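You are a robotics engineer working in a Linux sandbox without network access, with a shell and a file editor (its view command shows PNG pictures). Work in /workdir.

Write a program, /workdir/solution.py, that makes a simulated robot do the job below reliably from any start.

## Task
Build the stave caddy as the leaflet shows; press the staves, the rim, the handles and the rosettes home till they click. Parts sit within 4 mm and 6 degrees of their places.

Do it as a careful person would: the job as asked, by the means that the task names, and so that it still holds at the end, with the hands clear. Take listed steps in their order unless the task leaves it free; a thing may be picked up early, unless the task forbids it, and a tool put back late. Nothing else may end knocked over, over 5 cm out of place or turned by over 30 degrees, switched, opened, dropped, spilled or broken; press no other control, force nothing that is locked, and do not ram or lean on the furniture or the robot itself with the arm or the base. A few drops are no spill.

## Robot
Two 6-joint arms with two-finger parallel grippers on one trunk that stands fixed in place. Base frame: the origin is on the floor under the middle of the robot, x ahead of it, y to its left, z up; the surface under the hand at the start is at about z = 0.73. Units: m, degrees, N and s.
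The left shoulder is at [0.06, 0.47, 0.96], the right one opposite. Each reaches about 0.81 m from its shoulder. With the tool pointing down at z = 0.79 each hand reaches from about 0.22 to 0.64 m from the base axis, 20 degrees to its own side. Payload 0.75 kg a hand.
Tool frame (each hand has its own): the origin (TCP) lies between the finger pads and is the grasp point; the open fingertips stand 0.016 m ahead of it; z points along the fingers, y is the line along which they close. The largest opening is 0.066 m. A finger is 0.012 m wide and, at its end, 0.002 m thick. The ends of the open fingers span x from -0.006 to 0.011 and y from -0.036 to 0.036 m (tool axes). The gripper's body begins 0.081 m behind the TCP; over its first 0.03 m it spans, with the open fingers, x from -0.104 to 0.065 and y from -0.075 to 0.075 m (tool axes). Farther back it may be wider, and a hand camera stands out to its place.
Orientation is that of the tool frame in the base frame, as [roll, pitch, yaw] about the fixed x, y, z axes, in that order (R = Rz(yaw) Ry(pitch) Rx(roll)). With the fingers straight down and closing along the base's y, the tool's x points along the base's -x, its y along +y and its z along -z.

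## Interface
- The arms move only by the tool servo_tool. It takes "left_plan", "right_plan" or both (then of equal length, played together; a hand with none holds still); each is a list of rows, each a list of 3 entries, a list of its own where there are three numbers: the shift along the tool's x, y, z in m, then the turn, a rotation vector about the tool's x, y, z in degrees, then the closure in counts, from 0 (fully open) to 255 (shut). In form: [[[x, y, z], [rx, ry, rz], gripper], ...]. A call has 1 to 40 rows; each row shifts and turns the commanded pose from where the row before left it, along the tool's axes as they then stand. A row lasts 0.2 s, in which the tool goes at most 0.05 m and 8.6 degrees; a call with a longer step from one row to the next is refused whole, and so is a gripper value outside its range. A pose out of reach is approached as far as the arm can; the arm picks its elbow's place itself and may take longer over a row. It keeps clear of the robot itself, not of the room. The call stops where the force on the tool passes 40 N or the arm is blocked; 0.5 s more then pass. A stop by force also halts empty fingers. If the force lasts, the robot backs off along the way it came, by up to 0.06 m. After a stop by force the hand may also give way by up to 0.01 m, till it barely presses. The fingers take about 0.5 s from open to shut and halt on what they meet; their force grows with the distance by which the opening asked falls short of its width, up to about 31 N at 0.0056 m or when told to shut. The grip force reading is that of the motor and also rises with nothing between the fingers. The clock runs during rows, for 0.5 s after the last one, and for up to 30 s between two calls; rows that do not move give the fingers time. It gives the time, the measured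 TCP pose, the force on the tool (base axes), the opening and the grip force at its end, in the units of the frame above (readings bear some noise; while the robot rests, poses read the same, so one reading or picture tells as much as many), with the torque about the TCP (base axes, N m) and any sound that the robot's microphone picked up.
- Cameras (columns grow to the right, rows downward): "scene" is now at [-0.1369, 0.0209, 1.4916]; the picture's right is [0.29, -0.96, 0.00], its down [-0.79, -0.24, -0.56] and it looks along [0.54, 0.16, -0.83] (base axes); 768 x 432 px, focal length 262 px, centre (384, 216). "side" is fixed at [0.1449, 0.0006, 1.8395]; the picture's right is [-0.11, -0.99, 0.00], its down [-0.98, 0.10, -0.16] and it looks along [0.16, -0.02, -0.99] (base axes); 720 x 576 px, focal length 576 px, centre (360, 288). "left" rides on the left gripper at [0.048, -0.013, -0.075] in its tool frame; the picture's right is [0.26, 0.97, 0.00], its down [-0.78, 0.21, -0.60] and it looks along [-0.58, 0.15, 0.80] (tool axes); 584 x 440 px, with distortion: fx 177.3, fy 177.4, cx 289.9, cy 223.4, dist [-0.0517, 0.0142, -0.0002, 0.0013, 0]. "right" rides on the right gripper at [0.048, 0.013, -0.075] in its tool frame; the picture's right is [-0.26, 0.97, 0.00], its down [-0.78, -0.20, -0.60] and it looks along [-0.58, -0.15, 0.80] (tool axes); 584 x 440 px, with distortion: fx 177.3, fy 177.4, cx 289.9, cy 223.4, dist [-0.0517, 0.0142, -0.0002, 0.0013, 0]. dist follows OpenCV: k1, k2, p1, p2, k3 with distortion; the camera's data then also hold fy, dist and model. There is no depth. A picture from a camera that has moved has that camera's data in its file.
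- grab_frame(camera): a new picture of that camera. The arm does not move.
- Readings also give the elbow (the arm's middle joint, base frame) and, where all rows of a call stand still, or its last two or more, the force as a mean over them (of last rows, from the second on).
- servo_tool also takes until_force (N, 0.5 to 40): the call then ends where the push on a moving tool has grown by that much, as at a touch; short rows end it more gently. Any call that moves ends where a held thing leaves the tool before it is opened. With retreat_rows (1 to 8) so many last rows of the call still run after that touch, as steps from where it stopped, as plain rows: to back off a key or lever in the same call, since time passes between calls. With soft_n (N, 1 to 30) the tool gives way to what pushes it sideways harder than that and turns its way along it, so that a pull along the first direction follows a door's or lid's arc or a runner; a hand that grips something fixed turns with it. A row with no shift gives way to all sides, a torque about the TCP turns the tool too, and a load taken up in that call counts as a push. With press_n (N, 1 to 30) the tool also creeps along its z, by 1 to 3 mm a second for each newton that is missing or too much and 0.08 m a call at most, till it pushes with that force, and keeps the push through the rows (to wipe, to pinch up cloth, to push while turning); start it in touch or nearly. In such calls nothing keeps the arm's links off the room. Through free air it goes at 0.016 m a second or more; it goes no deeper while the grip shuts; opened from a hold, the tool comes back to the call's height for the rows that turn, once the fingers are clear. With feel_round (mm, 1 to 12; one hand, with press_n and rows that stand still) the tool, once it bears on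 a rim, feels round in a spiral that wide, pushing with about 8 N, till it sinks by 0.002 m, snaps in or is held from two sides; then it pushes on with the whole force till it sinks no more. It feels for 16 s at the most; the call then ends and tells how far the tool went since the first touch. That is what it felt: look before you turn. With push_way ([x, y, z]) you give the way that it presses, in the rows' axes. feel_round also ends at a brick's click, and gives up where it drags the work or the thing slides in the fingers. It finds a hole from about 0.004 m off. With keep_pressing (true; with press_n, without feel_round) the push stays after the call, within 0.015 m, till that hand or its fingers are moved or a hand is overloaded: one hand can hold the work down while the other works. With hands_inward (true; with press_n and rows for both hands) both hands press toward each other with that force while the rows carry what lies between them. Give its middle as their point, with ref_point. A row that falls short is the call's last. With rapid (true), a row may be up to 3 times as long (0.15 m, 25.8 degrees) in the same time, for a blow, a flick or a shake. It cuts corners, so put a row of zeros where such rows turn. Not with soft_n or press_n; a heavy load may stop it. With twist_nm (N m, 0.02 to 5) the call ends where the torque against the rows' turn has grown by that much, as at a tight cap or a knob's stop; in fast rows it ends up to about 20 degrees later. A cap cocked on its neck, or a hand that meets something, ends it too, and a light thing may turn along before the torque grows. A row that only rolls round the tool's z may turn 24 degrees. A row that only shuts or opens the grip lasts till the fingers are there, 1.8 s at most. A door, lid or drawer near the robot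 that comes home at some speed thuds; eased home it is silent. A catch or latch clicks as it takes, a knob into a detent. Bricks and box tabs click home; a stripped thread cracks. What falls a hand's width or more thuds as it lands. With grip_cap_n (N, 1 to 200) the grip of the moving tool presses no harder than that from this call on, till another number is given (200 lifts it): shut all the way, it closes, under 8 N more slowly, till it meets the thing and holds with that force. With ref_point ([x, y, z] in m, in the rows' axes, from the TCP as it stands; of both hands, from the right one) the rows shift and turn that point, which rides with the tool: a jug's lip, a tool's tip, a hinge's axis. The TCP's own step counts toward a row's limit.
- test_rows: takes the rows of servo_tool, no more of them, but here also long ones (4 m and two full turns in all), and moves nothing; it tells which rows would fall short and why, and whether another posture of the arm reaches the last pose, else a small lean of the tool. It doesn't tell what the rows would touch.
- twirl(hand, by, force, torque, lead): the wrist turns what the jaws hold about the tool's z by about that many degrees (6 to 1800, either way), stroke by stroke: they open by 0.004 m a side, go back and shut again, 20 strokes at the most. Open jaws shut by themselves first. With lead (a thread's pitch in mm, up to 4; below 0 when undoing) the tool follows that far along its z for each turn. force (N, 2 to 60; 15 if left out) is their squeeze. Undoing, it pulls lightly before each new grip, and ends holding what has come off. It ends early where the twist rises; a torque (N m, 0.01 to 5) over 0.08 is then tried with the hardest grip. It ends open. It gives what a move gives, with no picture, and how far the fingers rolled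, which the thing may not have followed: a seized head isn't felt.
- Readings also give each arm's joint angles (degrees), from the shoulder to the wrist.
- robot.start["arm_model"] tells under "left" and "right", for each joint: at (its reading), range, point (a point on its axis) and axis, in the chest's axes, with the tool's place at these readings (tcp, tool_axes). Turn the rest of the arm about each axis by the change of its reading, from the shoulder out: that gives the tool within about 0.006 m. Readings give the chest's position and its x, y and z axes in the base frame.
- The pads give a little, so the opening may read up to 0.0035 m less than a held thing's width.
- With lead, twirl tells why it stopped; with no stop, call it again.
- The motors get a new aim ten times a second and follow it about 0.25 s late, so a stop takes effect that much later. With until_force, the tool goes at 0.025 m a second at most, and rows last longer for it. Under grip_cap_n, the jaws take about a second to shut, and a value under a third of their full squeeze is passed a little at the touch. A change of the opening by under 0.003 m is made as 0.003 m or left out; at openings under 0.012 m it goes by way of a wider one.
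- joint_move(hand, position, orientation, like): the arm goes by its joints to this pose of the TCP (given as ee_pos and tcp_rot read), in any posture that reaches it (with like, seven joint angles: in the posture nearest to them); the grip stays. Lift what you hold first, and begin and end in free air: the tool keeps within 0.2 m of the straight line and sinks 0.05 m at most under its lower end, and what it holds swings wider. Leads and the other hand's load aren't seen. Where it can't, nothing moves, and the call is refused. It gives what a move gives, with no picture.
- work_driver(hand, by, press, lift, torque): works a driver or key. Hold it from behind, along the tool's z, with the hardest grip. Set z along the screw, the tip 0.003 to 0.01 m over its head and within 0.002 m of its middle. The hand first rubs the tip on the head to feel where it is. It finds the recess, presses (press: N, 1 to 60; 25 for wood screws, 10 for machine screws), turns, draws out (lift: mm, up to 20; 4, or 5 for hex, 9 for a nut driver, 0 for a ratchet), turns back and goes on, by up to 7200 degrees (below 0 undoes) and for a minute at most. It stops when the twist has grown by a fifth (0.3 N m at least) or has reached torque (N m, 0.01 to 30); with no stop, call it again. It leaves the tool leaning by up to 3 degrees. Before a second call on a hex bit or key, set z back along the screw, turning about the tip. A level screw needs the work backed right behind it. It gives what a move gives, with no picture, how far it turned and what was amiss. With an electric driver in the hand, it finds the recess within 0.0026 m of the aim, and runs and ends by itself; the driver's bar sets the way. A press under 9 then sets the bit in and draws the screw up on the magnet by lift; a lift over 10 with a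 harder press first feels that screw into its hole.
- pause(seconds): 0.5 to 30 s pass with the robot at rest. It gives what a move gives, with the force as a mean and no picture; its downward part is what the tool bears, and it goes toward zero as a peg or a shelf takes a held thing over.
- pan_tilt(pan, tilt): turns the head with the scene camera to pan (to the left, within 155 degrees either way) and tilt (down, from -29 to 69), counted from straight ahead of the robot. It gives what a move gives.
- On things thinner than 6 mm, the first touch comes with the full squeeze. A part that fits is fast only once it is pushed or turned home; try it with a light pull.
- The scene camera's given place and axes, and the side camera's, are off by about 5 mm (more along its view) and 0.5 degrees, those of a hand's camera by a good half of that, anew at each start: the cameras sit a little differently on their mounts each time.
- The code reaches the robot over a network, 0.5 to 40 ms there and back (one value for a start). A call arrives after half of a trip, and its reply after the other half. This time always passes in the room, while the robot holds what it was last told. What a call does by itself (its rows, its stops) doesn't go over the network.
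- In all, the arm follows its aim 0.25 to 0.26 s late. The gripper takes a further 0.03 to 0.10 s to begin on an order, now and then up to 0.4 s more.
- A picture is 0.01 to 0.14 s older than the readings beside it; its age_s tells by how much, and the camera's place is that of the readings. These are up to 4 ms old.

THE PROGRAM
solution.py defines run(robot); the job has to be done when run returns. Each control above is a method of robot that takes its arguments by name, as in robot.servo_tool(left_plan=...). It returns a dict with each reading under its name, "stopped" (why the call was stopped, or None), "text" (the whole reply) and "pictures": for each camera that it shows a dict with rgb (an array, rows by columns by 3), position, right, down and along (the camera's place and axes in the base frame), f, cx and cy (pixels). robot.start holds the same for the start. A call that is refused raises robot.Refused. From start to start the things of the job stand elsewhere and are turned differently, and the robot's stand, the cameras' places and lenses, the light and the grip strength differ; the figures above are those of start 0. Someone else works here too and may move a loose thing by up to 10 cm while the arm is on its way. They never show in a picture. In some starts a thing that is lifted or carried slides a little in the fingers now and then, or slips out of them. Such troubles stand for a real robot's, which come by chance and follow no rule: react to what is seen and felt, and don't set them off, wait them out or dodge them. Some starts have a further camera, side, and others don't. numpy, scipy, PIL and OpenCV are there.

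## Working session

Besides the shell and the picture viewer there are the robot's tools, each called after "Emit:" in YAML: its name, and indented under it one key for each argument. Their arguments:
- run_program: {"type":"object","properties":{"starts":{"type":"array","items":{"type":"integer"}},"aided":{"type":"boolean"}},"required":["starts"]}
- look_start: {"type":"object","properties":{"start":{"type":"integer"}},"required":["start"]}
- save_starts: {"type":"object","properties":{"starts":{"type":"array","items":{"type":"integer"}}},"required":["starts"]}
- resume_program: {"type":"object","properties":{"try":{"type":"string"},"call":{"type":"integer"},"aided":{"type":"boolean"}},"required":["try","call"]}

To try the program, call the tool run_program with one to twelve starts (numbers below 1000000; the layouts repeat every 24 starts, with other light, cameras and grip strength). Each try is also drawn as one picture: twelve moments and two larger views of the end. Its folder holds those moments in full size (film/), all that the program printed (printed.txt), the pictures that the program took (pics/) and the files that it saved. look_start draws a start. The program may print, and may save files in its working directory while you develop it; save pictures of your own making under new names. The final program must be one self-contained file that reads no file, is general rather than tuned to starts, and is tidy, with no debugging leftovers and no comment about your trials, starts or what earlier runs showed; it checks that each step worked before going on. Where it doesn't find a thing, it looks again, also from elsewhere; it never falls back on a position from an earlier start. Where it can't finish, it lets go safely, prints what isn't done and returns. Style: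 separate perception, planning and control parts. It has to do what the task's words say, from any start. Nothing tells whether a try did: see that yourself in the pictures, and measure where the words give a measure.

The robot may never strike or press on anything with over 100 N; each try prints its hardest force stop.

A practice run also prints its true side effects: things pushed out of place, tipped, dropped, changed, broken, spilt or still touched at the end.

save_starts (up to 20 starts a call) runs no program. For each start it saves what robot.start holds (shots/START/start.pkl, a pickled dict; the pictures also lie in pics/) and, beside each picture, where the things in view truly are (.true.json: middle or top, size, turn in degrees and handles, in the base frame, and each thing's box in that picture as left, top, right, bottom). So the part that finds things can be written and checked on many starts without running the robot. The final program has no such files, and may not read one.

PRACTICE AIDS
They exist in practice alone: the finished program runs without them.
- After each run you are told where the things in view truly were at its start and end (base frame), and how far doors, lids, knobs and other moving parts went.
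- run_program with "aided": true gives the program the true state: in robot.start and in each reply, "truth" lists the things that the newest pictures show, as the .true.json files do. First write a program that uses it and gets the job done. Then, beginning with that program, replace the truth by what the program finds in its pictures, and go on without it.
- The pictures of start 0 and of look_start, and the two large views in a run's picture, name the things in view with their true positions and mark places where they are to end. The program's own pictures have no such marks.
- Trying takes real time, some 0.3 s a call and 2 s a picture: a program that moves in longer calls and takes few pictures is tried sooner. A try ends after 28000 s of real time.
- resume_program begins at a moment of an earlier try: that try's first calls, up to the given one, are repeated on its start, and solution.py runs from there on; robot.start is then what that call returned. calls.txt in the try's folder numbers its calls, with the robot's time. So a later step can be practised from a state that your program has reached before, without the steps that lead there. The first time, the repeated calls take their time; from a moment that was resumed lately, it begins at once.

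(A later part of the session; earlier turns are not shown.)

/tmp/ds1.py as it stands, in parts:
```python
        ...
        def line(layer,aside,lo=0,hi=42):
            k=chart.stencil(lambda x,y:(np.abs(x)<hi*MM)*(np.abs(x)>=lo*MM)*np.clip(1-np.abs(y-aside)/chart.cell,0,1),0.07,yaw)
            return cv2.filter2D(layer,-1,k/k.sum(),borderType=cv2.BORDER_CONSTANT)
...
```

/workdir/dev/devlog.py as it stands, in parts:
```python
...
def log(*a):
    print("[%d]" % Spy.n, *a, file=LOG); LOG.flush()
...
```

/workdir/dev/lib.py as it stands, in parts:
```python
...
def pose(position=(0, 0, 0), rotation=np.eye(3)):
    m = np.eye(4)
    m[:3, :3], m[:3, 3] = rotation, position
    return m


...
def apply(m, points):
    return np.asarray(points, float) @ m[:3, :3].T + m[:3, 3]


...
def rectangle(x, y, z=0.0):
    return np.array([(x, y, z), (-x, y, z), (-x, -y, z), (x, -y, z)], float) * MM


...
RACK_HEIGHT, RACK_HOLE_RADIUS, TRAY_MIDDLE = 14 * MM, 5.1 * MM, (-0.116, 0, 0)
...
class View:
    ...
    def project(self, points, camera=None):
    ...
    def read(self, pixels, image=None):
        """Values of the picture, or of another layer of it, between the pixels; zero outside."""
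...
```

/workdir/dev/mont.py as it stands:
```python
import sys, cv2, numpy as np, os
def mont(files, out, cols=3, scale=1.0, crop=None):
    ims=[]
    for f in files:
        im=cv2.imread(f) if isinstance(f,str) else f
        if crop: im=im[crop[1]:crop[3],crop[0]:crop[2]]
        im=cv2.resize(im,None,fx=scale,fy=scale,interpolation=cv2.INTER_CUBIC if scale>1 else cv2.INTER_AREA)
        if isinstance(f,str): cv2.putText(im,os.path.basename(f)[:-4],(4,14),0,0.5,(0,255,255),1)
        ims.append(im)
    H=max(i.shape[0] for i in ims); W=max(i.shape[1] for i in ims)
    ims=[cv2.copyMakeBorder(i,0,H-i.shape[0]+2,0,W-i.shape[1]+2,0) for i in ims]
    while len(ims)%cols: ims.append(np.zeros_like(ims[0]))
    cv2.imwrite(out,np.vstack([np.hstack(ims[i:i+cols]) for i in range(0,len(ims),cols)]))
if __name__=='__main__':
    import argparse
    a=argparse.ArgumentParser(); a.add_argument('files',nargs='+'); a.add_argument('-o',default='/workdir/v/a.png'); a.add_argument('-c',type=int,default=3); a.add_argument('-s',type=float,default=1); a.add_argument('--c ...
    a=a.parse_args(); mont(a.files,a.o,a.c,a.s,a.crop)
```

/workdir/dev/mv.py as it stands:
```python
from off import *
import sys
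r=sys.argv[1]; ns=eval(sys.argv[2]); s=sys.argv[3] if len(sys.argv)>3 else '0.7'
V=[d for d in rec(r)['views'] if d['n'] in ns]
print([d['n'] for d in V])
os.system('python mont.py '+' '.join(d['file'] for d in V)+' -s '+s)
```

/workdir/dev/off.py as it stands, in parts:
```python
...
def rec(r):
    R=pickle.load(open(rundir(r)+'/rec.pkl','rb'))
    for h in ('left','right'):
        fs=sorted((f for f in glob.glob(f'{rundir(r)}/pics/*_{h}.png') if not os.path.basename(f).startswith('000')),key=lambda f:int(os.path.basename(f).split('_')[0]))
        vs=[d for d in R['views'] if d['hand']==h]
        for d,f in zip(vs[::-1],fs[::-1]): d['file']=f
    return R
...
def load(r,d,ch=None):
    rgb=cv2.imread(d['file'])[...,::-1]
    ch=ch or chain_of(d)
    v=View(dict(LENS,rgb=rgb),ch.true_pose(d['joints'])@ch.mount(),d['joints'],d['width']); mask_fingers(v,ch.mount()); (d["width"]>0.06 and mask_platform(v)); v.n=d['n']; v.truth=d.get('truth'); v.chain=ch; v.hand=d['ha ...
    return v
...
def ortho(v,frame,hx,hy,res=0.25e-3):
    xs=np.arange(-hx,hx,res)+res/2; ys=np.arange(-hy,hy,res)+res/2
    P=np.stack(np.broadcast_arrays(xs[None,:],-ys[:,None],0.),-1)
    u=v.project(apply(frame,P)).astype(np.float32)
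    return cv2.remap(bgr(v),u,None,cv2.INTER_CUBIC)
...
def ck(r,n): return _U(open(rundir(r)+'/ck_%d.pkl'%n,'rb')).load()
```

```bash
cd /workdir/runs; for s in 156 157 158 227; do echo "== $s"; grep -E "INJECT|DROPPING|TROUBLE|TRUTH lying|gather|move stave|turn stave|picked|snap|shove|thud|slip|left the" 095_start$s/log.txt | cut -c1-150 | awk '/INJECT/{n=0} {n++; if(n<26) print}' | tail -42; done
```

```text
== 156
[126]    >> heard: snap
[149]    >> heard: snap
[161] INJECT 2 18
[161] DROPPING at [ 0.31 -0.02  0.94]
[165] TROUBLE the stave is not to be seen in the fingers
[217]    >> heard: snap
[240]    >> heard: snap
[265]    >> heard: snap
[291]    >> heard: snap
[302] INJECT 6 12
[302] DROPPING at [ 0.35 -0.07  0.95]
[303]    >> heard: thud, thud
[306] TROUBLE the stave is not to be seen in the fingers
[399] TROUBLE the stave that has left the rack is not to be seen
[399] TRUTH lying [([0.004, -0.17, 0.05], 66.0, 90)] offset [ 0.01 -0.  ]
[500] TROUBLE the stave that has left the rack is not to be seen
[500] TRUTH lying [([0.004, -0.17, 0.05], 66.0, 90)] offset [ 0.01 -0.  ]
[601] TROUBLE the stave that has left the rack is not to be seen
[601] TRUTH lying [([0.004, -0.17, 0.05], 66.0, 90)] offset [ 0.01 -0.  ]
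[694] TROUBLE the stave that has left the rack is not to be seen
[694] TRUTH lying [([0.004, -0.17, 0.05], 66.0, 90)] offset [ 0.01 -0.  ]
[795] TROUBLE the stave that has left the rack is not to be seen
[795] TRUTH lying [([0.004, -0.17, 0.05], 66.0, 90)] offset [ 0.01 -0.  ]
[898] TROUBLE the stave that has left the rack is not to be seen
[898] TRUTH lying [([0.004, -0.17, 0.05], 66.0, 90)] offset [ 0.01 -0.  ]
[991] TROUBLE the stave that has left the rack is not to be seen
[991] TRUTH lying [([0.004, -0.17, 0.05], 66.0, 90)] offset [ 0.01 -0.  ]
[1084] TROUBLE the stave that has left the rack is not to be seen
[1084] TRUTH lying [([0.004, -0.17, 0.05], 66.0, 90)] offset [ 0.01 -0.  ]
[1177] TROUBLE the stave that has left the rack is not to be seen
[1177] TRUTH lying [([0.004, -0.17, 0.05], 66.0, 90)] offset [ 0.01 -0.  ]
[1270] TROUBLE the stave that has left the rack is not to be seen
[1270] TRUTH lying [([0.004, -0.17, 0.05], 66.0, 90)] offset [ 0.01 -0.  ]
[1371] TROUBLE the stave that has left the rack is not to be seen
== 157
[154] INJECT 0 14
[154] DROPPING at [ 0.36 -0.02  0.94]
[155]    >> heard: thud
[158] TROUBLE the stave is not to be seen in the fingers
[192]    >> heard: snap
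[219]    >> heard: snap
[262]    >> heard: snap
[272] INJECT 3 13
[272] DROPPING at [ 0.38 -0.04  0.96]
[273]    >> heard: thud
[276] TROUBLE the stave is not to be seen in the fingers
[323] TRUTH lying [([0.276, -0.132, 0.734], 45.0, 90)] offset [ 0. -0.]
[325] gather False 0.48 31.0 0
[332] picked 0.008 [ 1.2   0.33 -4.28] [-3.1 -4.3  9.5]
[345] TROUBLE it has missed its hole
[408] turn stave 0.902 39.0 [ 374.6  -412.01  742.46] -30.0
[419] TROUBLE the stave had to be turned
[448] TRUTH lying [([0.373, -0.413, 0.743], -119.0, 90)] offset [ 0. -0.]
[450] gather False -10.151 31.0 0
[450] move stave right 0.965 [ 0.   0.  17.1] 0.0 [ 374.6  -412.01  742.46] -105.0 0.0
[450] move stave left -0.528 [ 0.   0.  17.1] 0.0 [504.   -20.08 736.5 ] 75.0 24.0
[456] picked 0.008 [ 1.4   0.3  -5.91] [-1.8  0.   1.3]
[464] TROUBLE the stave had to be laid elsewhere
[493] TRUTH lying [([0.374, -0.409, 0.742], -14.0, 90)] offset [ 0. -0.]
[495] gather False 0.733 35.0 0
[501] picked 0.008 [-0.29  0.1  -8.29] [0.4 0.2 2. ]
[517] TROUBLE it has missed its hole
[534] TROUBLE it has missed its hole
[553]    >> heard: thud, thud
[663] TROUBLE the stave that has left the rack is not to be seen
[663] TRUTH lying [([0.134, -0.12, 0.05], 137.0, 90)] offset [ 0. -0.]
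[758] TROUBLE the stave that has left the rack is not to be seen
== 158
[144]    >> heard: snap
[186]    >> heard: snap
[197] INJECT 2 10
[197] DROPPING at [ 0.35 -0.08  0.95]
[198]    >> heard: thud
[201] TROUBLE the stave is not to be seen in the fingers
[246] TRUTH lying [([0.254, -0.136, 0.735], -122.0, 90)] offset [0. 0.]
[248] gather False -0.631 31.0 2
[248] move stave right 0.868 [-8.77 -0.   17.64] 6.0 [ 300.31 -395.26  743.33] -90.0 0.0
[248] move stave left -0.465 [-13.    0.   17.1] 0.0 [454.   -20.91 736.5 ] -150.0 24.0
[254] picked 0.008 [ 0.5   0.84 -5.36] [-0.6 -0.2 10.2]
[262] TROUBLE the stave had to be laid elsewhere
[291] TRUTH lying [([0.295, -0.398, 0.742], -1.0, 90)] offset [0. 0.]
[293] gather False 0.751 35.0 2
[295] TROUBLE the stave is no longer where it was
[326] TRUTH lying [([0.23, -0.397, 0.743], 179.0, 90)] offset [0. 0.]
[328] gather False -2.513 39.0 2
[328] move stave right -0.48 [ 0.   0.  17.1] 0.0 [ 300.31 -395.26  743.33] -90.0 0.0
[328] move stave left -0.564 [ 0.   0.  17.1] 0.0 [454.   -20.91 736.5 ] 15.0 24.0
[329] TROUBLE the right arm was stopped: out of reach
[363] TRUTH lying [([0.23, -0.397, 0.743], 179.0, 90)] offset [0. 0.]
[365] gather False -2.417 39.0 2
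[365] move stave right -0.276 [ 0.   0.  17.1] 0.0 [ 300.31 -395.26  743.33] -90.0 0.0
[365] move stave left -0.513 [ 0.   0.  17.1] 0.0 [454.   -20.91 736.5 ] 15.0 24.0
[366] TROUBLE the right arm was stopped: out of reach
[400] TRUTH lying [([0.23, -0.397, 0.743], 179.0, 90)] offset [0. 0.]
[402] gather False -2.481 39.0 2
== 227
[129] INJECT 0 6
[129] DROPPING at [ 0.35 -0.08  0.95]
[130]    >> heard: thud
[133] TROUBLE the stave is not to be seen in the fingers
[170] TRUTH lying [([0.243, -0.11, 0.735], -124.0, 90)] offset [0. 0.]
[172] gather False -0.498 31.0 0
[172] move stave right 0.817 [39.   0.  17.1] 0.0 [ 241.57 -372.79  741.48] -45.0 0.0
[172] move stave left -0.547 [-26.    0.   17.1] 0.0 [454.   -20.23 736.5 ] -150.0 24.0
[180] picked 0.0 [ 5.04  7.2  -0.24] [1.3 0.6 8.1]
[183] TROUBLE the stave is not in the fingers
[211] TRUTH lying [([0.242, -0.109, 0.734], -121.0, 90)] offset [0. 0.]
[213] gather False -0.57 39.0 0
[213] move stave right 0.818 [39.   0.  17.1] 0.0 [ 241.57 -372.79  741.48] -45.0 0.0
[213] move stave left -0.571 [-26.    0.   17.1] 0.0 [454.   -20.23 736.5 ] -150.0 24.0
[219] picked 0.0 [ 1.77  2.42 -4.61] [ 0.6 -0.5  5.7]
[222] TROUBLE the stave is not in the fingers
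[250] TRUTH lying [([0.242, -0.108, 0.735], -119.0, 90)] offset [0. 0.]
[252] gather False -0.287 31.0 0
[252] move stave right 0.821 [39.   0.  17.1] 0.0 [ 241.57 -372.79  741.48] -45.0 0.0
[252] move stave left -0.54 [-26.    0.   17.1] 0.0 [454.   -20.23 736.5 ] -150.0 24.0
[259] picked 0.0 [4.07 7.48 0.68] [ 1.7  2.1 10. ]
[262] TROUBLE the stave is not in the fingers
[290] TRUTH lying [([0.242, -0.107, 0.735], -118.0, 90)] offset [0. 0.]
[292] gather False -0.481 31.0 0
[292] move stave right 0.821 [39.   0.  17.1] 0.0 [ 241.57 -372.79  741.48] -45.0 0.0
```

```bash
cd /workdir/runs; awk -F'[][]' '$2>=332 && $2<=408 || $2>=495 && $2<=560' 095_start157/log.txt | cut -c1-150; echo; for s in 159 160 162; do echo "== $s"; grep -E "INJECT|TROUBLE|turn stave|picked|thud|slip|left the" 095_start$s/log.txt | cut -c1-110 ; grep -c snap 095_start$s/log.txt; done
```

```text
[332] picked 0.008 [ 1.2   0.33 -4.28] [-3.1 -4.3  9.5]
[335] caddy [ 1.57 -0.52 -0.  ] -0.007 [0.75]
[337] held [-0.25  2.26  0.36] 1.884 0.692
[339] held [ 0.07 -0.1  -0.1 ] 0.269 0.681
[339] caddy [-2.21  0.56  0.01] 0.042 [0.61 0.59]
[342] land [0.47 0.51 3.93] [-0.51 -0.03  0.18]
[343] press 1 [ 6.  12.1 -8.9 -2.8 13.2] [ 6.  12.1 -8.9 -2.8 13.2] 0
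[344] try -0.4 0 [0.47 0.51 3.93] [-0.51 -0.03  0.18] [12.47 -9.48 -2.73] [-1.2 -1.1 -0.9]
[345] TROUBLE it has missed its hole
[347] checkpoint trouble
[349] caddy [ 2.56 -0.46 -0.  ] -0.227 [0.81]
[351] held [-10.75  -0.41  13.9 ] 12.743 0.707
[353] held [ 0.11  0.08 -0.13] 0.932 0.655
[353] caddy [-2.63  0.15 -0.  ] 0.419 [0.83]
[359] land [-1.08 -0.43  4.  ] [-0.34  1.13 -1.9 ]
[363] press 2 [  6.    4.7  -1.6 -11.3  12.5] [  9.5   9.7  -4.9 -13.5  17.7] 0
[364] try -0.4 0 [-1.08 -0.43  4.  ] [-0.34  1.13 -1.9 ] [  9.41  -5.14 -13.27] [ 0.   0.5 -0.2]
[368] caddy [ 0.81 -0.1  -0.  ] 0.066 [0.78]
[370] caddy [-0.09  0.3  -0.  ] -0.089 [0.87]
[370] in hole? [0.6  0.29 1.  ] 0.747
[385] press 7 [ 6.   0.2 -0.7 -0.2  8.5] [27.  -0.8  0.1 -0.2 31.3] 0
[387] tapped False 1 0
[389] caddy [ 0.29 -0.26 -0.  ] 0.075 [0.85]
[391] caddy [-0.3  -0.05 -0.  ] 0.045 [0.81]
[391] in hole? [0.58 0.51 1.  ] 0.825
[406] press 8 [ 6.   0.3  0.5  0.  11.1] [30.5  0.3  0.5 -0.2 34.3] 0
[408] tapped False 2 0
[408] turn stave 0.902 39.0 [ 374.6  -412.01  742.46] -30.0
[495] caddy [ 0.08  0.2  -0.01] -0.005 [0.86]
[495] pad on base [ 1.73 -0.36  0.  ] -0.668 [0.69 0.81 0.23 0.13]
[495] gather False 0.733 35.0 0
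[497] lying again [-0.    1.05  0.8 ] 4.526 0.473
[499] reached [0.53 1.04 0.18]
[501] picked 0.008 [-0.29  0.1  -8.29] [0.4 0.2 2. ]
[504] caddy [ 2.09 -0.71 -0.  ] -0.29 [0.75]
[506] held [ 0.74 -0.05 -1.38] 3.617 0.577
[508] held [ 0.1   0.05 -0.35] 2.607 0.639
[508] caddy [-0.48 -0.5  -0.02] 0.315 [0.67 0.66]
[514] land [-1.28 -0.55  3.5 ] [ 1.07 -0.9   0.04]
[515] press 1 [ 6.  -7.9  5.7 -1.6 14.7] [ 6.  -7.9  5.7 -1.6 14.7] 0
[516] try -0.4 0 [-1.28 -0.55  3.5 ] [ 1.07 -0.9   0.04] [-8.5   5.38 -1.53] [-0.3  1.2 -0.5]
[517] TROUBLE it has missed its hole
[519] checkpoint trouble
[521] caddy [-0.51  1.2  -0.  ] -0.198 [0.84]
[523] held [-6.57  0.09  9.86] 7.326 0.746
[525] held [-0.04  0.12  0.04] 0.771 0.741
[525] caddy [-1.79 -0.1  -0.  ] 0.294 [0.73]
[531] land [-0.73 -1.01  2.  ] [-1.03 -0.72 -0.64]
[532] press 1 [  6.   12.7 -10.4  -3.2  14.2] [  6.   12.7 -10.4  -3.2  14.2] 0
[533] try -1.9 0 [-0.73 -1.01  2.  ] [-1.03 -0.72 -0.64] [ 12.07 -11.8   -3.15] [1.1 0.6 0.7]
[534] TROUBLE it has missed its hole
[536] checkpoint trouble
[538] caddy [ 2.72 -0.35 -0.  ] -0.344 [0.86]
[540] held [ 2.25  0.58 -3.56] 4.827 0.436
[542] held [ 2.54  0.01 -4.03] 0.446 0.459
[542] caddy [-2.67  0.35  0.01] 0.105 [0.69 0.64]
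[547] land [ 0.24 -0.13  4.08] [ 0.53  0.55 -2.22]
[551] press 2 [  6.   20.2 -16.2 -16.    7.8] [  9.5   1.2 -12.8 -38.4   0.7] 0
[552] try 1.1 0 [ 0.24 -0.13  4.08] [ 0.53  0.55 -2.22] [  2.31 -11.79 -38.75] [-0.9 -0.8  0.4]
[553]    >> heard: thud, thud
[556] caddy [ 0.16 -0.37 -0.01] -0.01 [0.89]
[558] caddy [ 0.33  0.39 -0.01] 0.056 [0.93]
[558] in hole? [13.2   5.21 -0.05] 0.302

== 159
[106] INJECT 0 9
[107]    >> heard: thud
[110] TROUBLE the stave is not to be seen in the fingers
[148] picked 0.007 [-0.47 -0.26 -5.88] [2.6 1.2 7.9]
[156] TROUBLE the stave had to be laid elsewhere
[194] picked 0.007 [ 1.15  0.14 -7.1 ] [-0.7 -1.2  3. ]
[251] turn stave 0.901 39.0 [ 395.72 -406.84  742.48] -45.0
[261] TROUBLE the stave had to be turned
[294] TROUBLE the stave is no longer where it was
[331] picked 0.007 [ 1.52  2.98 -6.95] [-1.5 -2.3  2.1]
[437] TROUBLE it has missed its hole
[488] INJECT 4 5
[489]    >> heard: thud
[492] TROUBLE the stave is not to be seen in the fingers
[540] picked 0.007 [ 1.16  0.48 -6.98] [-3.6 -1.9  1.2]
[548] TROUBLE the stave had to be laid elsewhere
[659] TROUBLE the stave that has left the rack is not to be seen
[698] picked 0.007 [ 0.64  0.87 -6.71] [-4.3 -1.3  2.1]
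[756] turn stave 0.901 39.0 [ 396.31 -347.    742.52] -45.0
[769] TROUBLE the stave had to be turned
[811] picked 0.007 [ 1.57  0.36 -4.02] [-3.6 -1.6  9.6]
[968] INJECT 8 15
[972] TROUBLE the stave is not to be seen in the fingers
[1010] picked 0.007 [-0.83  1.43 -7.58] [-1.1  0.3  3.2]
[1019] TROUBLE the stave had to be laid elsewhere
[1057] picked 0.007 [-0.1  -0.58 -6.93] [-4.  -2.3  1.1]
[1065] TROUBLE the stave had to be laid elsewhere
[1103] picked 0.007 [ 1.64 -0.31 -5.51] [-3.6 -1.   4.8]
[1167] turn stave 0.513 39.0 [ 396.26 -347.24  742.76] -45.0
[1178] TROUBLE the stave had to be turned
[1215] picked 0.008 [ 2.46  0.78 -3.67] [-2.8 -2.   7.5]
[1274] TROUBLE test over
10
== 160
[247] INJECT 2 10
[248]    >> heard: thud
[251] TROUBLE the stave is not to be seen in the fingers
[289] picked 0.007 [ 0.41  0.76 -6.58] [-0.1  0.1  6.4]
[297] TROUBLE the stave had to be laid elsewhere
[335] picked 0.007 [ 0.32  0.44 -7.36] [1.2 0.5 1.2]
[379] INJECT 3 8
[380]    >> heard: thud
[383] TROUBLE the stave is not to be seen in the fingers
[424] picked 0.007 [ 0.28  0.48 -6.27] [-2.6 -2.8  2.6]
[432] TROUBLE the stave had to be laid elsewhere
[469] picked 0.007 [ 1.66  0.73 -7.69] [-0.9 -0.3  1. ]
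[526] turn stave 0.901 39.0 [ 340.7  -352.52  742.41] -30.0
[535] TROUBLE the stave had to be turned
[572] picked 0.007 [ 1.26  0.69 -6.01] [-1.  -0.6  1.4]
[580] TROUBLE the stave had to be laid elsewhere
[618] picked 0.007 [ 1.72  0.68 -6.65] [-2.5 -0.2  3.6]
[634] TROUBLE it has missed its hole
[846] INJECT 9 18
[850] TROUBLE the stave is not to be seen in the fingers
[959] TROUBLE the stave that has left the rack is not to be seen
[1068] picked 0.008 [ 1.05  1.23 -5.12] [-1.3  2.2  7.2]
[1076] TROUBLE the stave had to be laid elsewhere
[1116] picked 0.007 [-0.  -0.5 -7.6] [ 0.4 -0.2  3.7]
[1184] turn stave 0.551 39.0 [ 340.44 -352.89  742.43] 15.0
[1194] TROUBLE the stave had to be turned
[1233] picked 0.007 [ 0.42  0.21 -3.69] [-2.2 -1.9 19.3]
[1241] TROUBLE the stave had to be laid elsewhere
[1281] picked 0.007 [ 1.36  0.01 -6.78] [-2.9 -0.2  2.5]
[1299] TROUBLE test over
10
== 162
[100] INJECT 0 8
[101]    >> heard: thud
[104] TROUBLE the stave is not to be seen in the fingers
[142] picked 0.008 [ 1.2   1.59 -3.28] [0.6 0.4 8. ]
[150] TROUBLE the stave had to be laid elsewhere
[188] picked 0.008 [ 0.15 -1.06 -7.83] [-0.1  0.1  2.5]
[291] INJECT 3 12
[295] TROUBLE the stave is not to be seen in the fingers
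[332] picked 0.008 [ 0.63  0.15 -3.72] [-1.5 -2.6  5.5]
[340] TROUBLE the stave had to be laid elsewhere
[380] picked 0.0 [ 4.33  0.46 -3.84] [-2.7  0.2  4.1]
[383] TROUBLE the stave is not in the fingers
[421] picked 0.008 [ 2.25 -0.06 -3.8 ] [-4.6 -0.6  6.7]
[504] turn stave 0.907 39.0 [ 403.29 -311.24  741.95] -45.0
[516] TROUBLE the stave had to be turned
[554] picked 0.007 [ 0.91  2.25 -6.23] [-1.6 -1.3  1.3]
[671] INJECT 7 19
[674]    >> heard: thud
[754] picked 0.008 [ 0.85  0.94 -2.77] [-0.4 -1.7  4.9]
[762] TROUBLE the stave had to be laid elsewhere
[802] picked 0.008 [ -1.72  -0.56 -11.21] [-1.5  0.   0.5]
[828] TROUBLE it has missed its hole
[910] TROUBLE test over
10
```

```bash
cd /workdir/dev; cat src/50_control.py; cat src/42_staves.py
```

```text
# ======================================================================================
# Control
# ======================================================================================

STIFFNESS = np.array([43.0, 265.0, 227.0, 10.4, 37.0, 10.4])
# How far each joint's aim lies beyond the joint while it turns down (first row) or up;
# for the shoulder, per metre of reach.
TRAILS = np.array([[-0.28, -4.05, -0.85, -0.08, -0.12, -0.23], [0.28, -0.95, -0.18, 0.12, 0.0, 0.24]])
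TRAIL_SPREAD = np.array([0.3, 0.55, 0.5, 0.35, 0.45, 0.35])
AIM_LOW, AIM_HIGH = np.array([[-174, -100, 16, -174, -100, -174], [174, 69.5, 176, 174, 125.5, 174]])
OPEN = 66 * MM


def closure_for(width):
    return int(round(np.clip(255 * (1 - width / OPEN), 0, 255)))


class Arm:
    """Drives one arm to true poses, allowing for the sag and the friction of its soft joints."""

    def __init__(self, robot, name):
        self.robot, self.name, self.chain = robot, name, Chain(name)
        self.closure, self.clicks, self.hooking, self.gains = 0, 0, None, 1
        self.load, self.load_bodies, self.taken_at = np.eye(4), [cuboid(0, 0, 0, 0)], None
        self.take(robot.start)
        self.assume(self.joints)
        self.trails, self.run_up, self.adrift = TRAILS.copy(), np.zeros(6), True

    def take(self, reply):
        rotation = Rotation.from_euler("xyz", reply[self.name + "_tcp_rot"], degrees=True).as_matrix()
        self.joints = self.chain.solve(pose(reply[self.name + "_ee_pos"], rotation))
        self.width = reply[self.name + "_width"]
        self.force = np.array(reply[self.name + "_wrist_force"], float)
        self.reply = reply
        self.listen(reply)

    def listen(self, reply):
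        self.clicks += sum(str(reply.get("heard")).count(sound) for sound in ("snap", "click"))

    def assume(self, aim):
        """Takes it that the robot's command stands at these joint aims."""
        self.aim, self.command = np.array(aim), self.chain.forward(aim)
        self.goal, self.trail = self.joints.copy(), aim - self.joints
        self.strain, self.side_push = np.zeros(6), np.zeros(3)

    @property
    def tool(self):
        return self.chain.true_pose(self.joints)

    @property
    def target(self):
        return self.chain.true_pose(self.goal)

    @property
    def holds(self):
        """Whether something keeps the fingers apart, or has been hooked between them at their present closure."""
        return self.closure == self.hooking or self.width > OPEN * (1 - self.closure / 255) + 2.5 * MM

    def at(self, point):
        """Where a point of the tool is."""
        return apply(self.tool, point)

    def overhang(self):
        """How far below the TCP a held part may reach."""
        corners = apply(self.load, np.vstack(self.load_bodies)) if self.holds else np.zeros((1, 3))
        return np.linalg.norm(corners[:, ::2], axis=1).max()

    def loading(self, q):
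        """Scale of each joint's trail: the shoulder's grows with the reach."""
        wrist = self.chain.links(q)[1][4]
        return np.array([1, np.linalg.norm((wrist - self.chain.shoulder)[:2]), 1, 1, 1, 1])

    def at_rest(self, q):
        """The aims that hold the joints at q."""
        return q + self.trails.mean(0) * self.loading(q)

    def jump(self, tool):
        """Goes to a pose by the joints, after which the robot's aim is known exactly."""
        q = self.at_rest(self.chain.joints_for(tool))
        aim = self.chain.forward(q)
        angles = Rotation.from_matrix(aim[:3, :3]).as_euler("xyz", degrees=True)
        self.take(self.robot.joint_move(hand=self.name, position=aim[:3, 3].tolist(), orientation=angles.tolist(),
                                        like=np.insert(q, 2, 0.0).tolist()))
        self.assume(q)
        self.adrift = False

    def rows_to(self, aim, eased):
        """Rows that take the robot's command to these joint aims; eased rows slow down towards the end."""
        aim = np.clip(aim, AIM_LOW, AIM_HIGH)
        start, end = self.command, self.chain.forward(aim)
        distance, angle = gap(start, end)
        count = int(max(distance / 0.047, angle / 8.2)) + 1
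        shares = list(np.arange(1, count + 1) / count)
        while eased and (1 - ([0] + shares)[-2]) * (distance + angle * 2 * MM) > 1.5 * MM:
            shares.insert(-1, (1 + ([0] + shares)[-2]) / 2)
        rows = []
        for share in shares:
            step = inverse(self.command) @ blend(start, end, share)
            shift, turn = np.round(step[:3, 3], 4), np.round(to_rotvec(step[:3, :3]), 2)
            rows.append([shift.tolist(), turn.tolist(), self.closure])
            self.command = self.command @ pose(shift, from_rotvec(turn))
        self.aim = aim
        return rows

    def send(self, aims, rest=1, **options):
        """Plays these joint aims as rows and waits for some rows more."""
        rows = [row for k, aim in enumerate(aims) for row in self.rows_to(aim, k == len(aims) - 1)]
        rows += [[[0, 0, 0], [0, 0, 0], self.closure]] * rest
        for first in range(0, len(rows), 40):
            self.take(self.robot.servo_tool(**{self.name + "_plan": rows[first:first + 40]}, **options))
            if "left the tool" in str(self.reply["stopped"]):
                self.hooking = None
            if self.reply["stopped"] or "out of reach" in self.reply["text"]:
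                self.assume(self.joints + self.trail)
                self.adrift = True
                raise Trouble("the %s arm was stopped: %s" % (self.name, self.reply["stopped"] or "out of reach"))

    def aims_along(self, waypoints, stride):
        """Joint aims for straight lines through the waypoints, each ahead of its joint by the trail."""
        aims, start = [], self.target
        self.run_up = np.zeros(6)
        for end in waypoints:
            distance, angle = gap(start, end)
            count = int(max(distance / stride, angle / 7.5)) + 1
            for k in range(count):
                q = self.chain.joints_for(blend(start, end, (k + 1) / count))
                step = q - self.goal
                self.run_up = np.where(step * self.run_up > 0, self.run_up + step, step)
                wanted = np.where(step > 0, self.trails[1], self.trails[0]) * self.loading(q)
                self.trail = self.trail + (wanted - self.trail) * np.clip(np.abs(self.run_up) / 0.05 - 0.5, 0, 1)
                self.goal = q
                aims.append(q + self.trail)
            start = end
        return aims

    def move(self, *waypoints, stride=0.04, rest=1, free=True):
        """Moves through the waypoints; in free air, learns the trails from where it has got to."""
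        self.send(self.aims_along(waypoints, stride), rest)
        if free:
            self.goal, self.trail = self.joints.copy(), self.aim - self.joints
            loading = self.loading(self.goal)
            surprise = np.clip(self.trail / loading - self.trails, -1, 1) * np.clip(2 * loading, 0, 1) ** 4
            self.trails += 0.35 * surprise * [self.run_up < -0.07, self.run_up > 0.07]
            self.adrift |= (np.abs(self.trails - TRAILS) > 1.4 * TRAIL_SPREAD).any()
            self.trails = np.clip(self.trails, TRAILS - TRAIL_SPREAD, TRAILS + TRAIL_SPREAD)

    def travel(self, tool, height, width=None):
        """Rises to a height, crosses over without winding up the wrist, and comes down to a pose."""
        start, end = (shifted(m, max(height - m[2, 3], 0) * UP) for m in (self.target, tool))
        if self.adrift:
            note("RESYNC", self.name, (self.trails - TRAILS).ravel())
            self.move(start, free=False)
            with contextlib.suppress(self.robot.Refused):
                self.jump(start)
        first, last = self.chain.solve(start), self.chain.solve(end)
        count = int(np.abs(last - first).max() / 20) + 1
        over = [pose(blend(start, end, share)[:3, 3], self.chain.forward(first + share * (last - first))[:3, :3])
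                for share in np.arange(1, count) / count]
        if width is not None:
            if gap(start, self.target)[0] > MM:
                self.move(start, rest=0, free=False)
            self.closure = closure_for(width)
        self.move(start, *over, end, tool)

    def settle(self, tool, point=(0, 0, 0), within=0.7 * MM, tries=5):
        """Moves until a point of the tool is where this pose puts it."""
        for _ in range(tries):
            distance = np.linalg.norm(self.at(point) - apply(tool, point))
            if distance < within and gap(self.tool, tool)[1] < 0.7:
                break
            self.move(tool, stride=0.01)

    def grip(self, width):
        self.closure, self.hooking = closure_for(width), None
        self.send([], rest=4)

    def bear(self, tool, point, newtons, stride=0.008):
        """Takes a point of the tool to a place, at whatever height it bears, and pushes it down there.

        The aims trail as on a way down, and are strained beyond the joints so that the push is
        straight; what the point then misses sideways is made up for in the next push.
        """
        place = apply(tool, point)
        tool, start = shifted(tool, UP * (self.at(point) - place)), self.target
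        self.goal = self.chain.joints_for(shifted(start, (tool[2, 3] - start[2, 3] + 2 * MM) * UP))
        aims = np.array(self.aims_along([tool], stride))
        aims = np.vstack([aims, aims[-1]])
        levers = self.chain.levers(self.goal + self.chain.offsets, place)
        strain = np.degrees(levers @ (self.side_push - newtons * UP) / STIFFNESS)
        if not self.strain.any():
            aims = np.vstack([aims, aims[-1], aims[-1]])
        strains, self.strain = np.linspace(self.strain, strain, len(aims) + 1)[1:], strain
        self.send(aims + strains)
        miss = (place - self.at(point)) * [1, 1, 0]
        wanted = self.side_push + 0.6 * np.linalg.solve(levers.T / STIFFNESS @ levers, miss) * [1, 1, 0]
        axes = spin(2, bearing(place - self.chain.shoulder))
        self.side_push = axes @ np.clip(wanted @ axes, -6, 6)

    def relax(self):
        """Stops pushing and stays where it is."""
        aim = self.at_rest(self.joints)
        self.send(np.linspace(self.aim, aim, 3)[1:])
        self.assume(aim)

    def press(self, tool, point, most, lowest, highest=np.inf):
        """Pushes down at a pose, harder and harder, until a click.

        It ends without one at the most force, when the point has sunk below the lowest height,
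        or when a fair push leaves it above the highest.
        """
        clicks = self.clicks
        pushed = []  # dev
        for newtons in np.arange(6, most + 13, 3.5):
            self.bear(tool, point, newtons)
            pushed.append((newtons, *((self.at(point) - apply(tool, point)) / MM).round(1), round(self.force[2], 1)))  # dev
            height = self.at(point)[2]
            if self.clicks > clicks or height < lowest or self.force[2] > (most if height < highest else 9):
                break
        note("press", len(pushed), np.array(pushed[0]), np.array(pushed[-1]), self.clicks - clicks)
        self.relax()

    def rise(self, height, stride=0.012):
        self.move(shifted(self.target, height * UP), stride=stride, free=False)

    def past_load(self, view):
        """The view without what the held part hides."""
        return view.behind([apply(self.tool @ self.load, body) for body in self.load_bodies if self.holds])

    def look(self):
        reply = self.robot.grab_frame(camera=self.name)
        self.listen(reply)
        view = View(reply["pictures"][self.name], self.tool @ self.chain.mount(), self.joints.copy(), self.width)
        view.rgb = np.minimum(view.rgb * self.gains, 255)
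        mask_fingers(view, self.chain.mount())
        if not self.holds:
            mask_platform(view)
        return view


# ======================================================================================
# Perception: the parts
# ======================================================================================

RACKED = (TRAY + RACK_HEIGHT + 4 * MM, TRAY + STAVE_LENGTH - STAVE_TAPER)


def find_rack(views, middle):
    """The pose of the stave rack, by its two rows of staves, and how clearly each stave shows."""
    chart = Chart(middle, 0.24, 0.0, 1.6 * MM)
    layer = np.concatenate([standing_score(views, rows, *RACKED) for rows in np.array_split(chart.points, 6)])
    layer = cv2.dilate(layer.astype(np.float32), np.ones((3, 3)))

    def paint(x, y):
        return (np.hypot(x[..., None] - RACK_PLACES[:, 0], y[..., None] - RACK_PLACES[:, 1]) < 1.6 * MM).any(-1)

    def score(trials):
        return standing_score(views, laid_out(trials, RACK_PLACES), *RACKED).mean(1)

    guesses = chart.matches(layer, paint, 0.11, np.arange(-45, 45.1, 1.5), 4, 0.006)
    best = max((climb(score, guess[:3], (MM, MM, 0.6), 4) for guess in guesses), key=lambda fit: fit[1])[0]
    rack = flat_pose(*best[:2], TRAY, best[2])
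    return rack, standing_score(views, apply(rack, RACK_PLACES), *RACKED)


def stave_outline(eye, feet, tops, bare, with_foot=False):
    """Points and tangents of staves as seen from the eye: the sides, from the share bare of their
    length up, then the top face and, if wanted, the near half of the foot."""
    feet, tops = np.asarray(feet)[..., None, :], np.asarray(tops)[..., None, :]
    axis = unit(tops - feet)
    side = unit(np.cross(axis, tops - eye))
    front = np.cross(axis, side)
    centres = feet + np.linspace(bare, 0.95, 6)[:, None] * (tops - feet)
    points = [centres + STAVE_RADIUS * side, centres - STAVE_RADIUS * side]
    tangents = [np.broadcast_to(axis, centres.shape)] * 2
    arcs = [(tops, STAVE_END_RADIUS, np.arange(0, 360, 36))]
    if with_foot:
        arcs.append((feet + STAVE_TAPER * axis, STAVE_RADIUS, np.linspace(-50, 50, 8)))
    for centre, radius, angles in arcs:
        cos, sin = np.cos(np.radians(angles))[:, None], np.sin(np.radians(angles))[:, None]
        points.append(centre + radius * (cos * front + sin * side))
        tangents.append(cos * side - sin * front)
    return np.concatenate(points, -2), np.concatenate(tangents, -2)


def fit_stave(views, ends, grid, spread, bare, with_foot=False):
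    """The foot and the top of a stave whose ends(parameters) are nearly known, and the fit's support."""
    def outline(parameters, eye):
        return stave_outline(eye, *ends(parameters), bare, with_foot)

    trials = np.array(list(itertools.product(*grid)), float)
    scores = np.mean([edge_strength(view, *outline(trials, view.eye))[0].mean(1) for view in views], 0)
    scores -= 0.01 * (soften(trials / spread, 1) ** 2).sum(1)
    parameters, marks = fit_outline(views, outline, spread, trials[scores.argmax()], reaches=(2.0, 1.5))
    return *ends(parameters), support(marks)


def sight_loose_stave(views, foot):
    """Foot, top and support of a stave that stands in the hole with this foot, and may lean."""
    def ends(shift):
        lean = shift @ np.eye(3)[:2] * MM
        return foot + 0 * lean, foot + STAVE_LENGTH * unit(lean + STAVE_LENGTH * UP)

    return fit_stave(views, ends, [np.arange(-24, 24.1, 0.75)] * 2, (10, 10), 0.2)


def sight_held_stave(views, tool, stave):
    """The pose of the stave in the fingers, which may have swung in them or slid, and its support."""
    foot, top = apply(stave, [(0, 0, 0), STAVE_LENGTH * UP])
    across = tool[:3, 1]
    along = unit(np.cross(across, UP))

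    def ends(p):
        upper = top + p[..., 2:] @ np.array([along, across]) * MM
        lower = foot + p[..., :2] @ np.array([along, across]) * MM
        return upper + STAVE_LENGTH * unit(lower - upper), upper

    views = [view.riding_with(views[-1]) for view in views]
    grid = [np.arange(-26, 26.1, 1), np.arange(-4, 4.1, 1), np.arange(-9, 9.1, 1), [0]]
    foot, top, backing = fit_stave(views, ends, grid, (6, 1.5, 2, 0.5), 0.06, with_foot=True)
    return pose(foot, turn_onto(stave[:3, 2], top - foot) @ stave[:3, :3]), backing
```

```bash
cd /workdir/dev; cat > /tmp/q2.py <<'EOF'
import glob,re,os
for d in sorted(glob.glob('/workdir/runs/0[6-9]*')):
    if not os.path.exists(d+'/log.txt') or int(os.path.basename(d)[:3])<66: continue
    lean=False
    for l in open(d+'/log.txt'):
        if '] picked' in l: lean=True
        if 'checkpoint stave' in l or re.search(r'\] stave \d',l) or 'stray again' in l: lean=False
        if lean and '] press' in l: pr=l.split('] ',1)[1][:8]
        if '] land' in l: pr=''
        if lean and '] try' in l: print(os.path.basename(d), l.strip()[:118], pr)
EOF
python /tmp/q2.py | sed 's/  */ /g' | sed 's/\[[^]]*\] \(\[[^]]*\] \[[^]]*\]\) \[[^]]*\]* *\(press.*\)*$/\1 \2/' | tail -70
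```

```text
078_start108 [319] try -0.4 0 [ 0.43 -0.19 0.62] [14.34 -7.58 -3.69] press 1 
078_start108 [336] try -0.4 0 [ 0.46 0.44 -3.12] [ 6.87 -4.42 -14.08] press 2 
078_start108 [549] try -0.4 0 [-0.48 0.57 3.27] [ 8.79 -7.77 1.43] press 1 
078_start108 [572] try -0.4 0 [ 1.06 0.49 -0.17] [ 7.01 -8.4 -12.17] press 2 
078_start108 [860] try -0.4 0 [-0.46 0.4 -2.89] [ 2.57 -4.47 -11.25] press 2 
078_start111 [223] try -0.4 0 [-1.45 -0.24 -3.16] [-8.79 4.45 -8.9 ] press 1 
078_start112 [230] try -0.4 0 [0.54 0.54 0.59] [ 6.91 -5.66 0.47] press 1 
078_start112 [248] try -0.4 0 [-0.27 0.25 -1.67] [ 9.37 -6.45 -13.84] press 2 
078_start114 [244] try -0.4 0 [-1.26 -0.62 -3.84] [ 8.72 -6.68 -12.48] press 2 
078_start114 [519] try -0.4 0 [ 1.03 0.47 -3.4 ] [ 3.69 -3.61 -9.84] press 1 
078_start115 [402] try -0.4 0 [-0.44 -0.29 -3.53] [ 8.48 -4.13 -16.12] press 2 
078_start115 [553] try -0.4 0 [ 0.55 -0.69 -2.67] [ 7.98 -7.82 -12.26] press 2 
078_start116 [324] try -0.4 0 [ 0.67 -0.03 -3.1 ] [ 5.91 -4.15 -12.58] press 2 
078_start118 [504] try -0.4 0 [-0.07 -1.07 -4.24] [ 9.42 -3.15 -12.89] press 2 
078_start118 [650] try -0.4 0 [-0.73 -0.61 -4.34] [ 6.59 -4.44 -9.75] press 2 
078_start118 [930] try -0.4 0 [-0.31 -0.2 -2.68] [ 5.18 -5.36 -12.33] press 2 
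079_start121 [477] try -0.4 0 [ 1.82 1.19 -1.24] [ 8.99 -4.2 -12.99] press 2 
081_start147 [229] try -0.4 0 [-0.73 0.14 -2.79] [ 7.3 -4.3 -11.63] press 2 
081_start147 [497] try -0.4 0 [-1.08 0.24 -1.41] [ 6.75 -6.12 -16.24] press 2 
081_start148 [218] try -0.4 0 [-0.52 0.77 -2.56] [ 8.81 -6.41 -12.51] press 2 
081_start149 [309] try -0.4 0 [ 0.54 0.12 -2.89] [ 8.62 -7.13 -9.38] press 2 
081_start149 [520] try -0.4 0 [-0.55 -0.57 -3.19] [ 2.95 -3.91 -8.33] press 2 
081_start149 [734] try -0.4 0 [0.13 0.99 1.47] [ 3.45 -6.18 1.1 ] press 1 
081_start149 [752] try -0.4 0 [1.16 0.58 0.09] [ 5.05 -6.44 -10.53] press 2 
081_start150 [198] try -0.4 0 [-0.16 0.18 -3.61] [ 10. -5.78 -16.96] press 2 
081_start150 [602] try -0.4 0 [-0.83 -0.38 0.02] [ 6.3 -5.31 0.11] press 1 
081_start150 [837] try -0.4 0 [ 0.12 -0.05 -2.55] [ 6.26 -5.56 -10.71] press 2 
081_start151 [189] try -0.4 0 [-0.29 0.04 -3.34] [ 10.24 -6.87 -16.01] press 2 
081_start151 [446] try -0.4 0 [-0.99 -1.04 -4.58] [ 9.88 -10.36 -27.69] press 3 
081_start151 [656] try -0.4 0 [ 1.31 0.04 -2.19] [ 5.06 -5.6 -11.86] press 2 
081_start152 [252] try -0.4 0 [0.03 0.13 0.85] [ 24.23 -14.4 -29.26] press 3 
081_start152 [364] try -0.4 0 [0.85 0.96 3.19] [ -8.15 -12.56 -45.75] press 3 
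081_start153 [259] try -0.4 0 [-0.87 -0.68 -5.88] [ 2.92 -4.69 -11.38] press 1 
081_start153 [419] try -0.4 0 [1.11 0.91 3.5 ] [-22.16 7.33 -0.32] press 1 
081_start153 [436] try -0.4 0 [-0.98 0.64 1.34] [ 3.56 -7.65 0.15] press 1 
081_start154 [547] try -0.4 0 [-0.83 -0.73 -3.86] [ 4.96 -2.11 -11.94] press 1 
091_start155 [211] try -0.4 0 [ 0.11 0. -2.33] [ 10.68 -5.91 -11.98] press 2 
092_start155 [208] try -0.4 0 [ 0.85 0.13 -3.6 ] [ 7.75 -4.04 -11.98] press 1 
094_start155 [211] try -0.4 0 [ 1.03 1.68 -2.79] [ 10.08 -4.03 -13.04] press 2 
095_start157 [344] try -0.4 0 [-0.51 -0.03 0.18] [12.47 -9.48 -2.73] press 1 
095_start157 [364] try -0.4 0 [-0.34 1.13 -1.9 ] [ 9.41 -5.14 -13.27] press 2 
095_start157 [516] try -0.4 0 [ 1.07 -0.9 0.04] [-8.5 5.38 -1.53] press 1 
095_start157 [533] try -1.9 0 [-1.03 -0.72 -0.64] [ 12.07 -11.8 -3.15] press 1 
095_start157 [552] try 1.1 0 [ 0.53 0.55 -2.22] [ 2.31 -11.79 -38.75] press 2 
095_start159 [209] try -0.4 0 [-0.01 0.46 -3.66] [ 7.54 -6.77 -13.79] press 2 
095_start159 [347] try -0.4 0 [-0.25 1.57 -1.48] [-12.1 4.11 -14.2 ] press 2 
095_start159 [714] try -0.4 0 [0.78 0.6 0.53] [ 7.75 -7.18 -9.97] press 2 
095_start159 [829] try -0.4 0 [ 0.73 -0.24 -2.2 ] [ 8.32 -6.43 -12.5 ] press 3 
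095_start159 [1129] try -0.4 0 [-0.68 0.03 -3.43] [ 2.05 -6.34 -11.65] press 2 
095_start159 [1233] try -0.4 0 [-0.06 0.74 -3.11] [ 1.6 -2.64 -9.93] press 2 
095_start160 [352] try -0.4 0 [ 0.04 0.61 -2.46] [ 5.47 -3.47 -10.59] press 1 
095_start160 [487] try -0.4 0 [ 0.79 0.59 -1.89] [ 8.12 -6.42 -13.28] press 2 
095_start160 [633] try -0.4 0 [0.64 0.01 0.82] [10.11 -7.49 -1.65] press 1 
095_start160 [651] try -0.4 0 [-0.67 0.07 -2.14] [ 10.03 -7.32 -14.07] press 2 
095_start160 [1146] try -0.4 0 [ 0.38 -0.71 -3.68] [ 2.14 -3.46 -10.4 ] press 2 
095_start160 [1295] try -0.4 0 [-0.38 0.17 -2.26] [ 2.83 -4.11 -10.69] press 1 
095_start162 [209] try -0.4 0 [ 0.28 1.29 -0.34] [ -9.4 2.24 -14.5 ] press 2 
095_start162 [444] try -0.4 0 [ 0.72 -0.95 -2.74] [ -5.96 0.58 -12.09] press 2 
095_start162 [570] try -0.4 0 [-0.49 0.43 -1.14] [-12.33 8.41 -9.69] press 2 
095_start162 [827] try -0.4 0 [-0.22 1.09 0.84] [ 10.05 -12.54 -2.08] press 1 
095_start162 [843] try -0.4 0 [-0.41 0.45 -4.53] [ 4.6 -4.76 -11.63] press 1 
095_start227 [499] try -0.4 0 [0.87 1.01 5.02] [ 19.03 -13.79 -2.59] press 1 
095_start227 [514] try -0.4 0 [ 0.02 -0.98 -3.58] [ 12.26 -22.65 -28.33] press 1 
```

```bash
cd /workdir/dev; awk -F'[][]' '$2>=160 && $2<=222' ../runs/095_start227/log.txt | cut -c1-150 | grep -v caddy; grep -E "TROUBLE|TRUTH lying|picked" ../runs/095_start227/log.txt | cut -c1-100 | tail -32; ./py mv.py 095_start227 "[154,164,174]" 0.9
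```

```text
[170] lying? [ 246.37 -109.63  736.5 ] 0.277 [ 246.32 -109.6   738.  ] 145.869 2.29 0.291 3
[170] TRUTH lying [([0.243, -0.11, 0.735], -124.0, 90)] offset [0. 0.]
[172] pad on base [-0.3   0.87  0.  ] 0.023 [0.83 0.86 0.22 0.2 ]
[172] gather False -0.498 31.0 0
[172] move stave right 0.817 [39.   0.  17.1] 0.0 [ 241.57 -372.79  741.48] -45.0 0.0
[172] move stave left -0.547 [-26.    0.   17.1] 0.0 [454.   -20.23 736.5 ] -150.0 24.0
[174] lying again [ 8.    0.99 -0.31] 2.974 0.189
[178] reached [-0.78 -0.91  0.03]
[180] picked 0.0 [ 5.04  7.2  -0.24] [1.3 0.6 8.1]
[183] TROUBLE the stave is not in the fingers
[186] checkpoint trouble
[189] checkpoint trouble
[199] stray? [-13.09  24.2    0.  ] 0.057 [14.95  0.08 94.83] 0.219
[199] checkpoint seek
[211] lying? [ 246.59 -108.68  737.54] 0.303 [ 245.45 -108.22  738.76] 149.024 2.879 0.295 3
[211] TRUTH lying [([0.242, -0.109, 0.734], -121.0, 90)] offset [0. 0.]
[213] pad on base [-0.22  0.76  0.  ] 0.114 [0.75 0.75 0.17 0.27]
[213] gather False -0.57 39.0 0
[213] move stave right 0.818 [39.   0.  17.1] 0.0 [ 241.57 -372.79  741.48] -45.0 0.0
[213] move stave left -0.571 [-26.    0.   17.1] 0.0 [454.   -20.23 736.5 ] -150.0 24.0
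[215] lying again [-3.72  1.5   3.8 ] 1.552 0.222
[217] reached [-0.39  1.95 -0.76]
[219] picked 0.0 [ 1.77  2.42 -4.61] [ 0.6 -0.5  5.7]
[222] TROUBLE the stave is not in the fingers
[183] TROUBLE the stave is not in the fingers
[211] TRUTH lying [([0.242, -0.109, 0.734], -121.0, 90)] offset [0. 0.]
[219] picked 0.0 [ 1.77  2.42 -4.61] [ 0.6 -0.5  5.7]
[222] TROUBLE the stave is not in the fingers
[250] TRUTH lying [([0.242, -0.108, 0.735], -119.0, 90)] offset [0. 0.]
[259] picked 0.0 [4.07 7.48 0.68] [ 1.7  2.1 10. ]
[262] TROUBLE the stave is not in the fingers
[290] TRUTH lying [([0.242, -0.107, 0.735], -118.0, 90)] offset [0. 0.]
[299] picked 0.0 [ 4.    9.63 -2.1 ] [1.3 2.7 4. ]
[302] TROUBLE the stave is not in the fingers
[330] TRUTH lying [([0.237, -0.111, 0.734], -111.0, 90)] offset [0. 0.]
[341] picked 0.0 [ 2.22  4.03 -2.2 ] [-2.1 -1.1  9.6]
[344] TROUBLE the stave is not in the fingers
[372] TRUTH lying [([0.244, -0.075, 0.735], 78.0, 90)] offset [0. 0.]
[380] TROUBLE the stave had to be laid elsewhere
[403] TRUTH lying [([0.244, -0.075, 0.735], 78.0, 90)] offset [0. 0.]
[412] picked 0.0 [ 1.53  1.12 -4.42] [-1.8 -0.8  3.9]
[415] TROUBLE the stave is not in the fingers
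[440] TRUTH lying [([0.249, -0.052, 0.734], 80.0, 90)] offset [0. 0.]
[448] TROUBLE the stave had to be laid elsewhere
[471] TRUTH lying [([0.249, -0.052, 0.734], 80.0, 90)] offset [0. 0.]
[479] picked 0.008 [ 0.79  1.66 -7.77] [-2.6 -2.6  2.3]
[500] TROUBLE it has missed its hole
[564] TRUTH lying [([0.267, -0.064, 0.735], -104.0, 90)] offset [0. 0.]
[568] TROUBLE the stave is no longer where it was
[649] TRUTH lying [([0.22, -0.12, 0.735], -92.0, 90)] offset [0. 0.]
[660] picked 0.0 [1.52 5.56 2.67] [-1.2 -2.3 16.7]
[663] TROUBLE the stave is not in the fingers
[686] TRUTH lying [([0.22, -0.12, 0.734], -94.0, 90)] offset [0. 0.]
[697] picked 0.0 [ 0.19  1.68 -5.34] [-2.2 -1.9  5.6]
[700] TROUBLE the stave is not in the fingers
[703] TROUBLE it does not come to sit right
[154, 164, 174]
```

View /workdir/v/a.png

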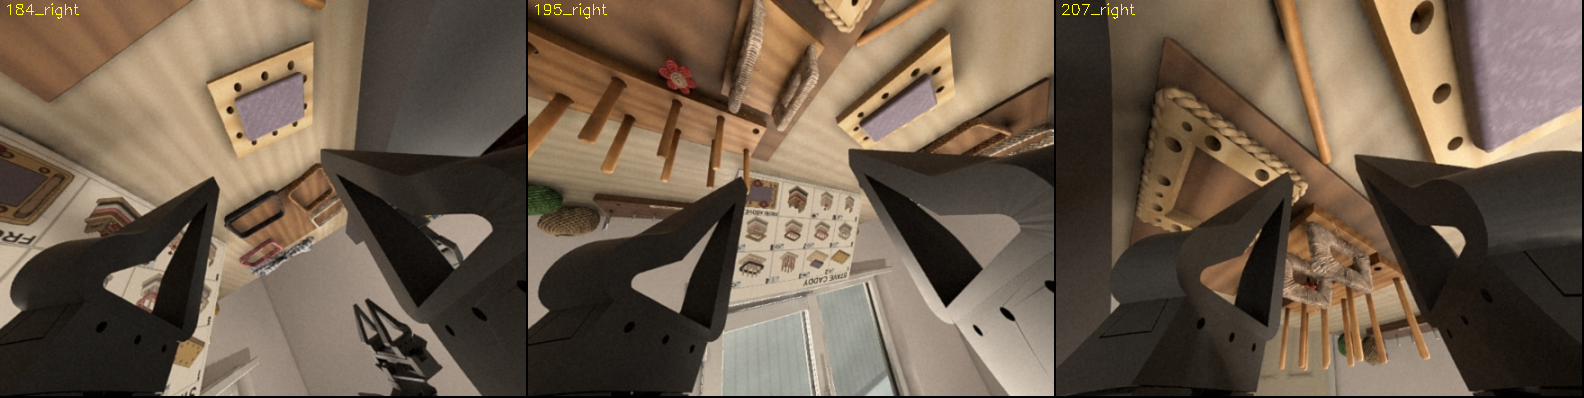

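```bash
cd /workdir/dev; cat > /tmp/q.py <<'EOF'
from off import *
import re
ims=[]
for s in (227,156,158,162):
    d='/workdir/runs/095_start%d'%s
    n=int(re.findall(r'\[(\d+)\] checkpoint pad', open(d+'/log.txt').read())[0])
    job=ck(d,n); R=rec(d)
    F=job.places["rack"]@pose(TRAY_MIDDLE)
    vs=[load(d,v) for v in R['views'] if v['hand']=='right' and v['n']<n]
    C=apply(F,rectangle(180,160))
    def vis(v):
        u=v.project(C); return ((u[:,0]>5)&(u[:,0]<580)&(u[:,1]>5)&(u[:,1]<230)).sum()+0.001*v.n
    v=max(vs,key=vis); v=load(d,[x for x in R['views'] if x['n']==v.n][0],job.right.chain)
    im=ortho(v,F,0.22,0.2,1e-3)
    for k in range(-200,201,20):
        cv2.line(im,(220+k,0),(220+k,6 if k%100 else 14),(0,255,0),1); cv2.line(im,(0,200+k),(6 if k%100 else 14,200+k),(0,255,0),1)
    cv2.rectangle(im,(220-175,200-158),(220+175,200+158),(0,255,0),1)
    ims.append(im)
cv2.imwrite('/workdir/v/a.png',np.hstack(ims))
EOF
./py /tmp/q.py
```

```text
(no output)
```

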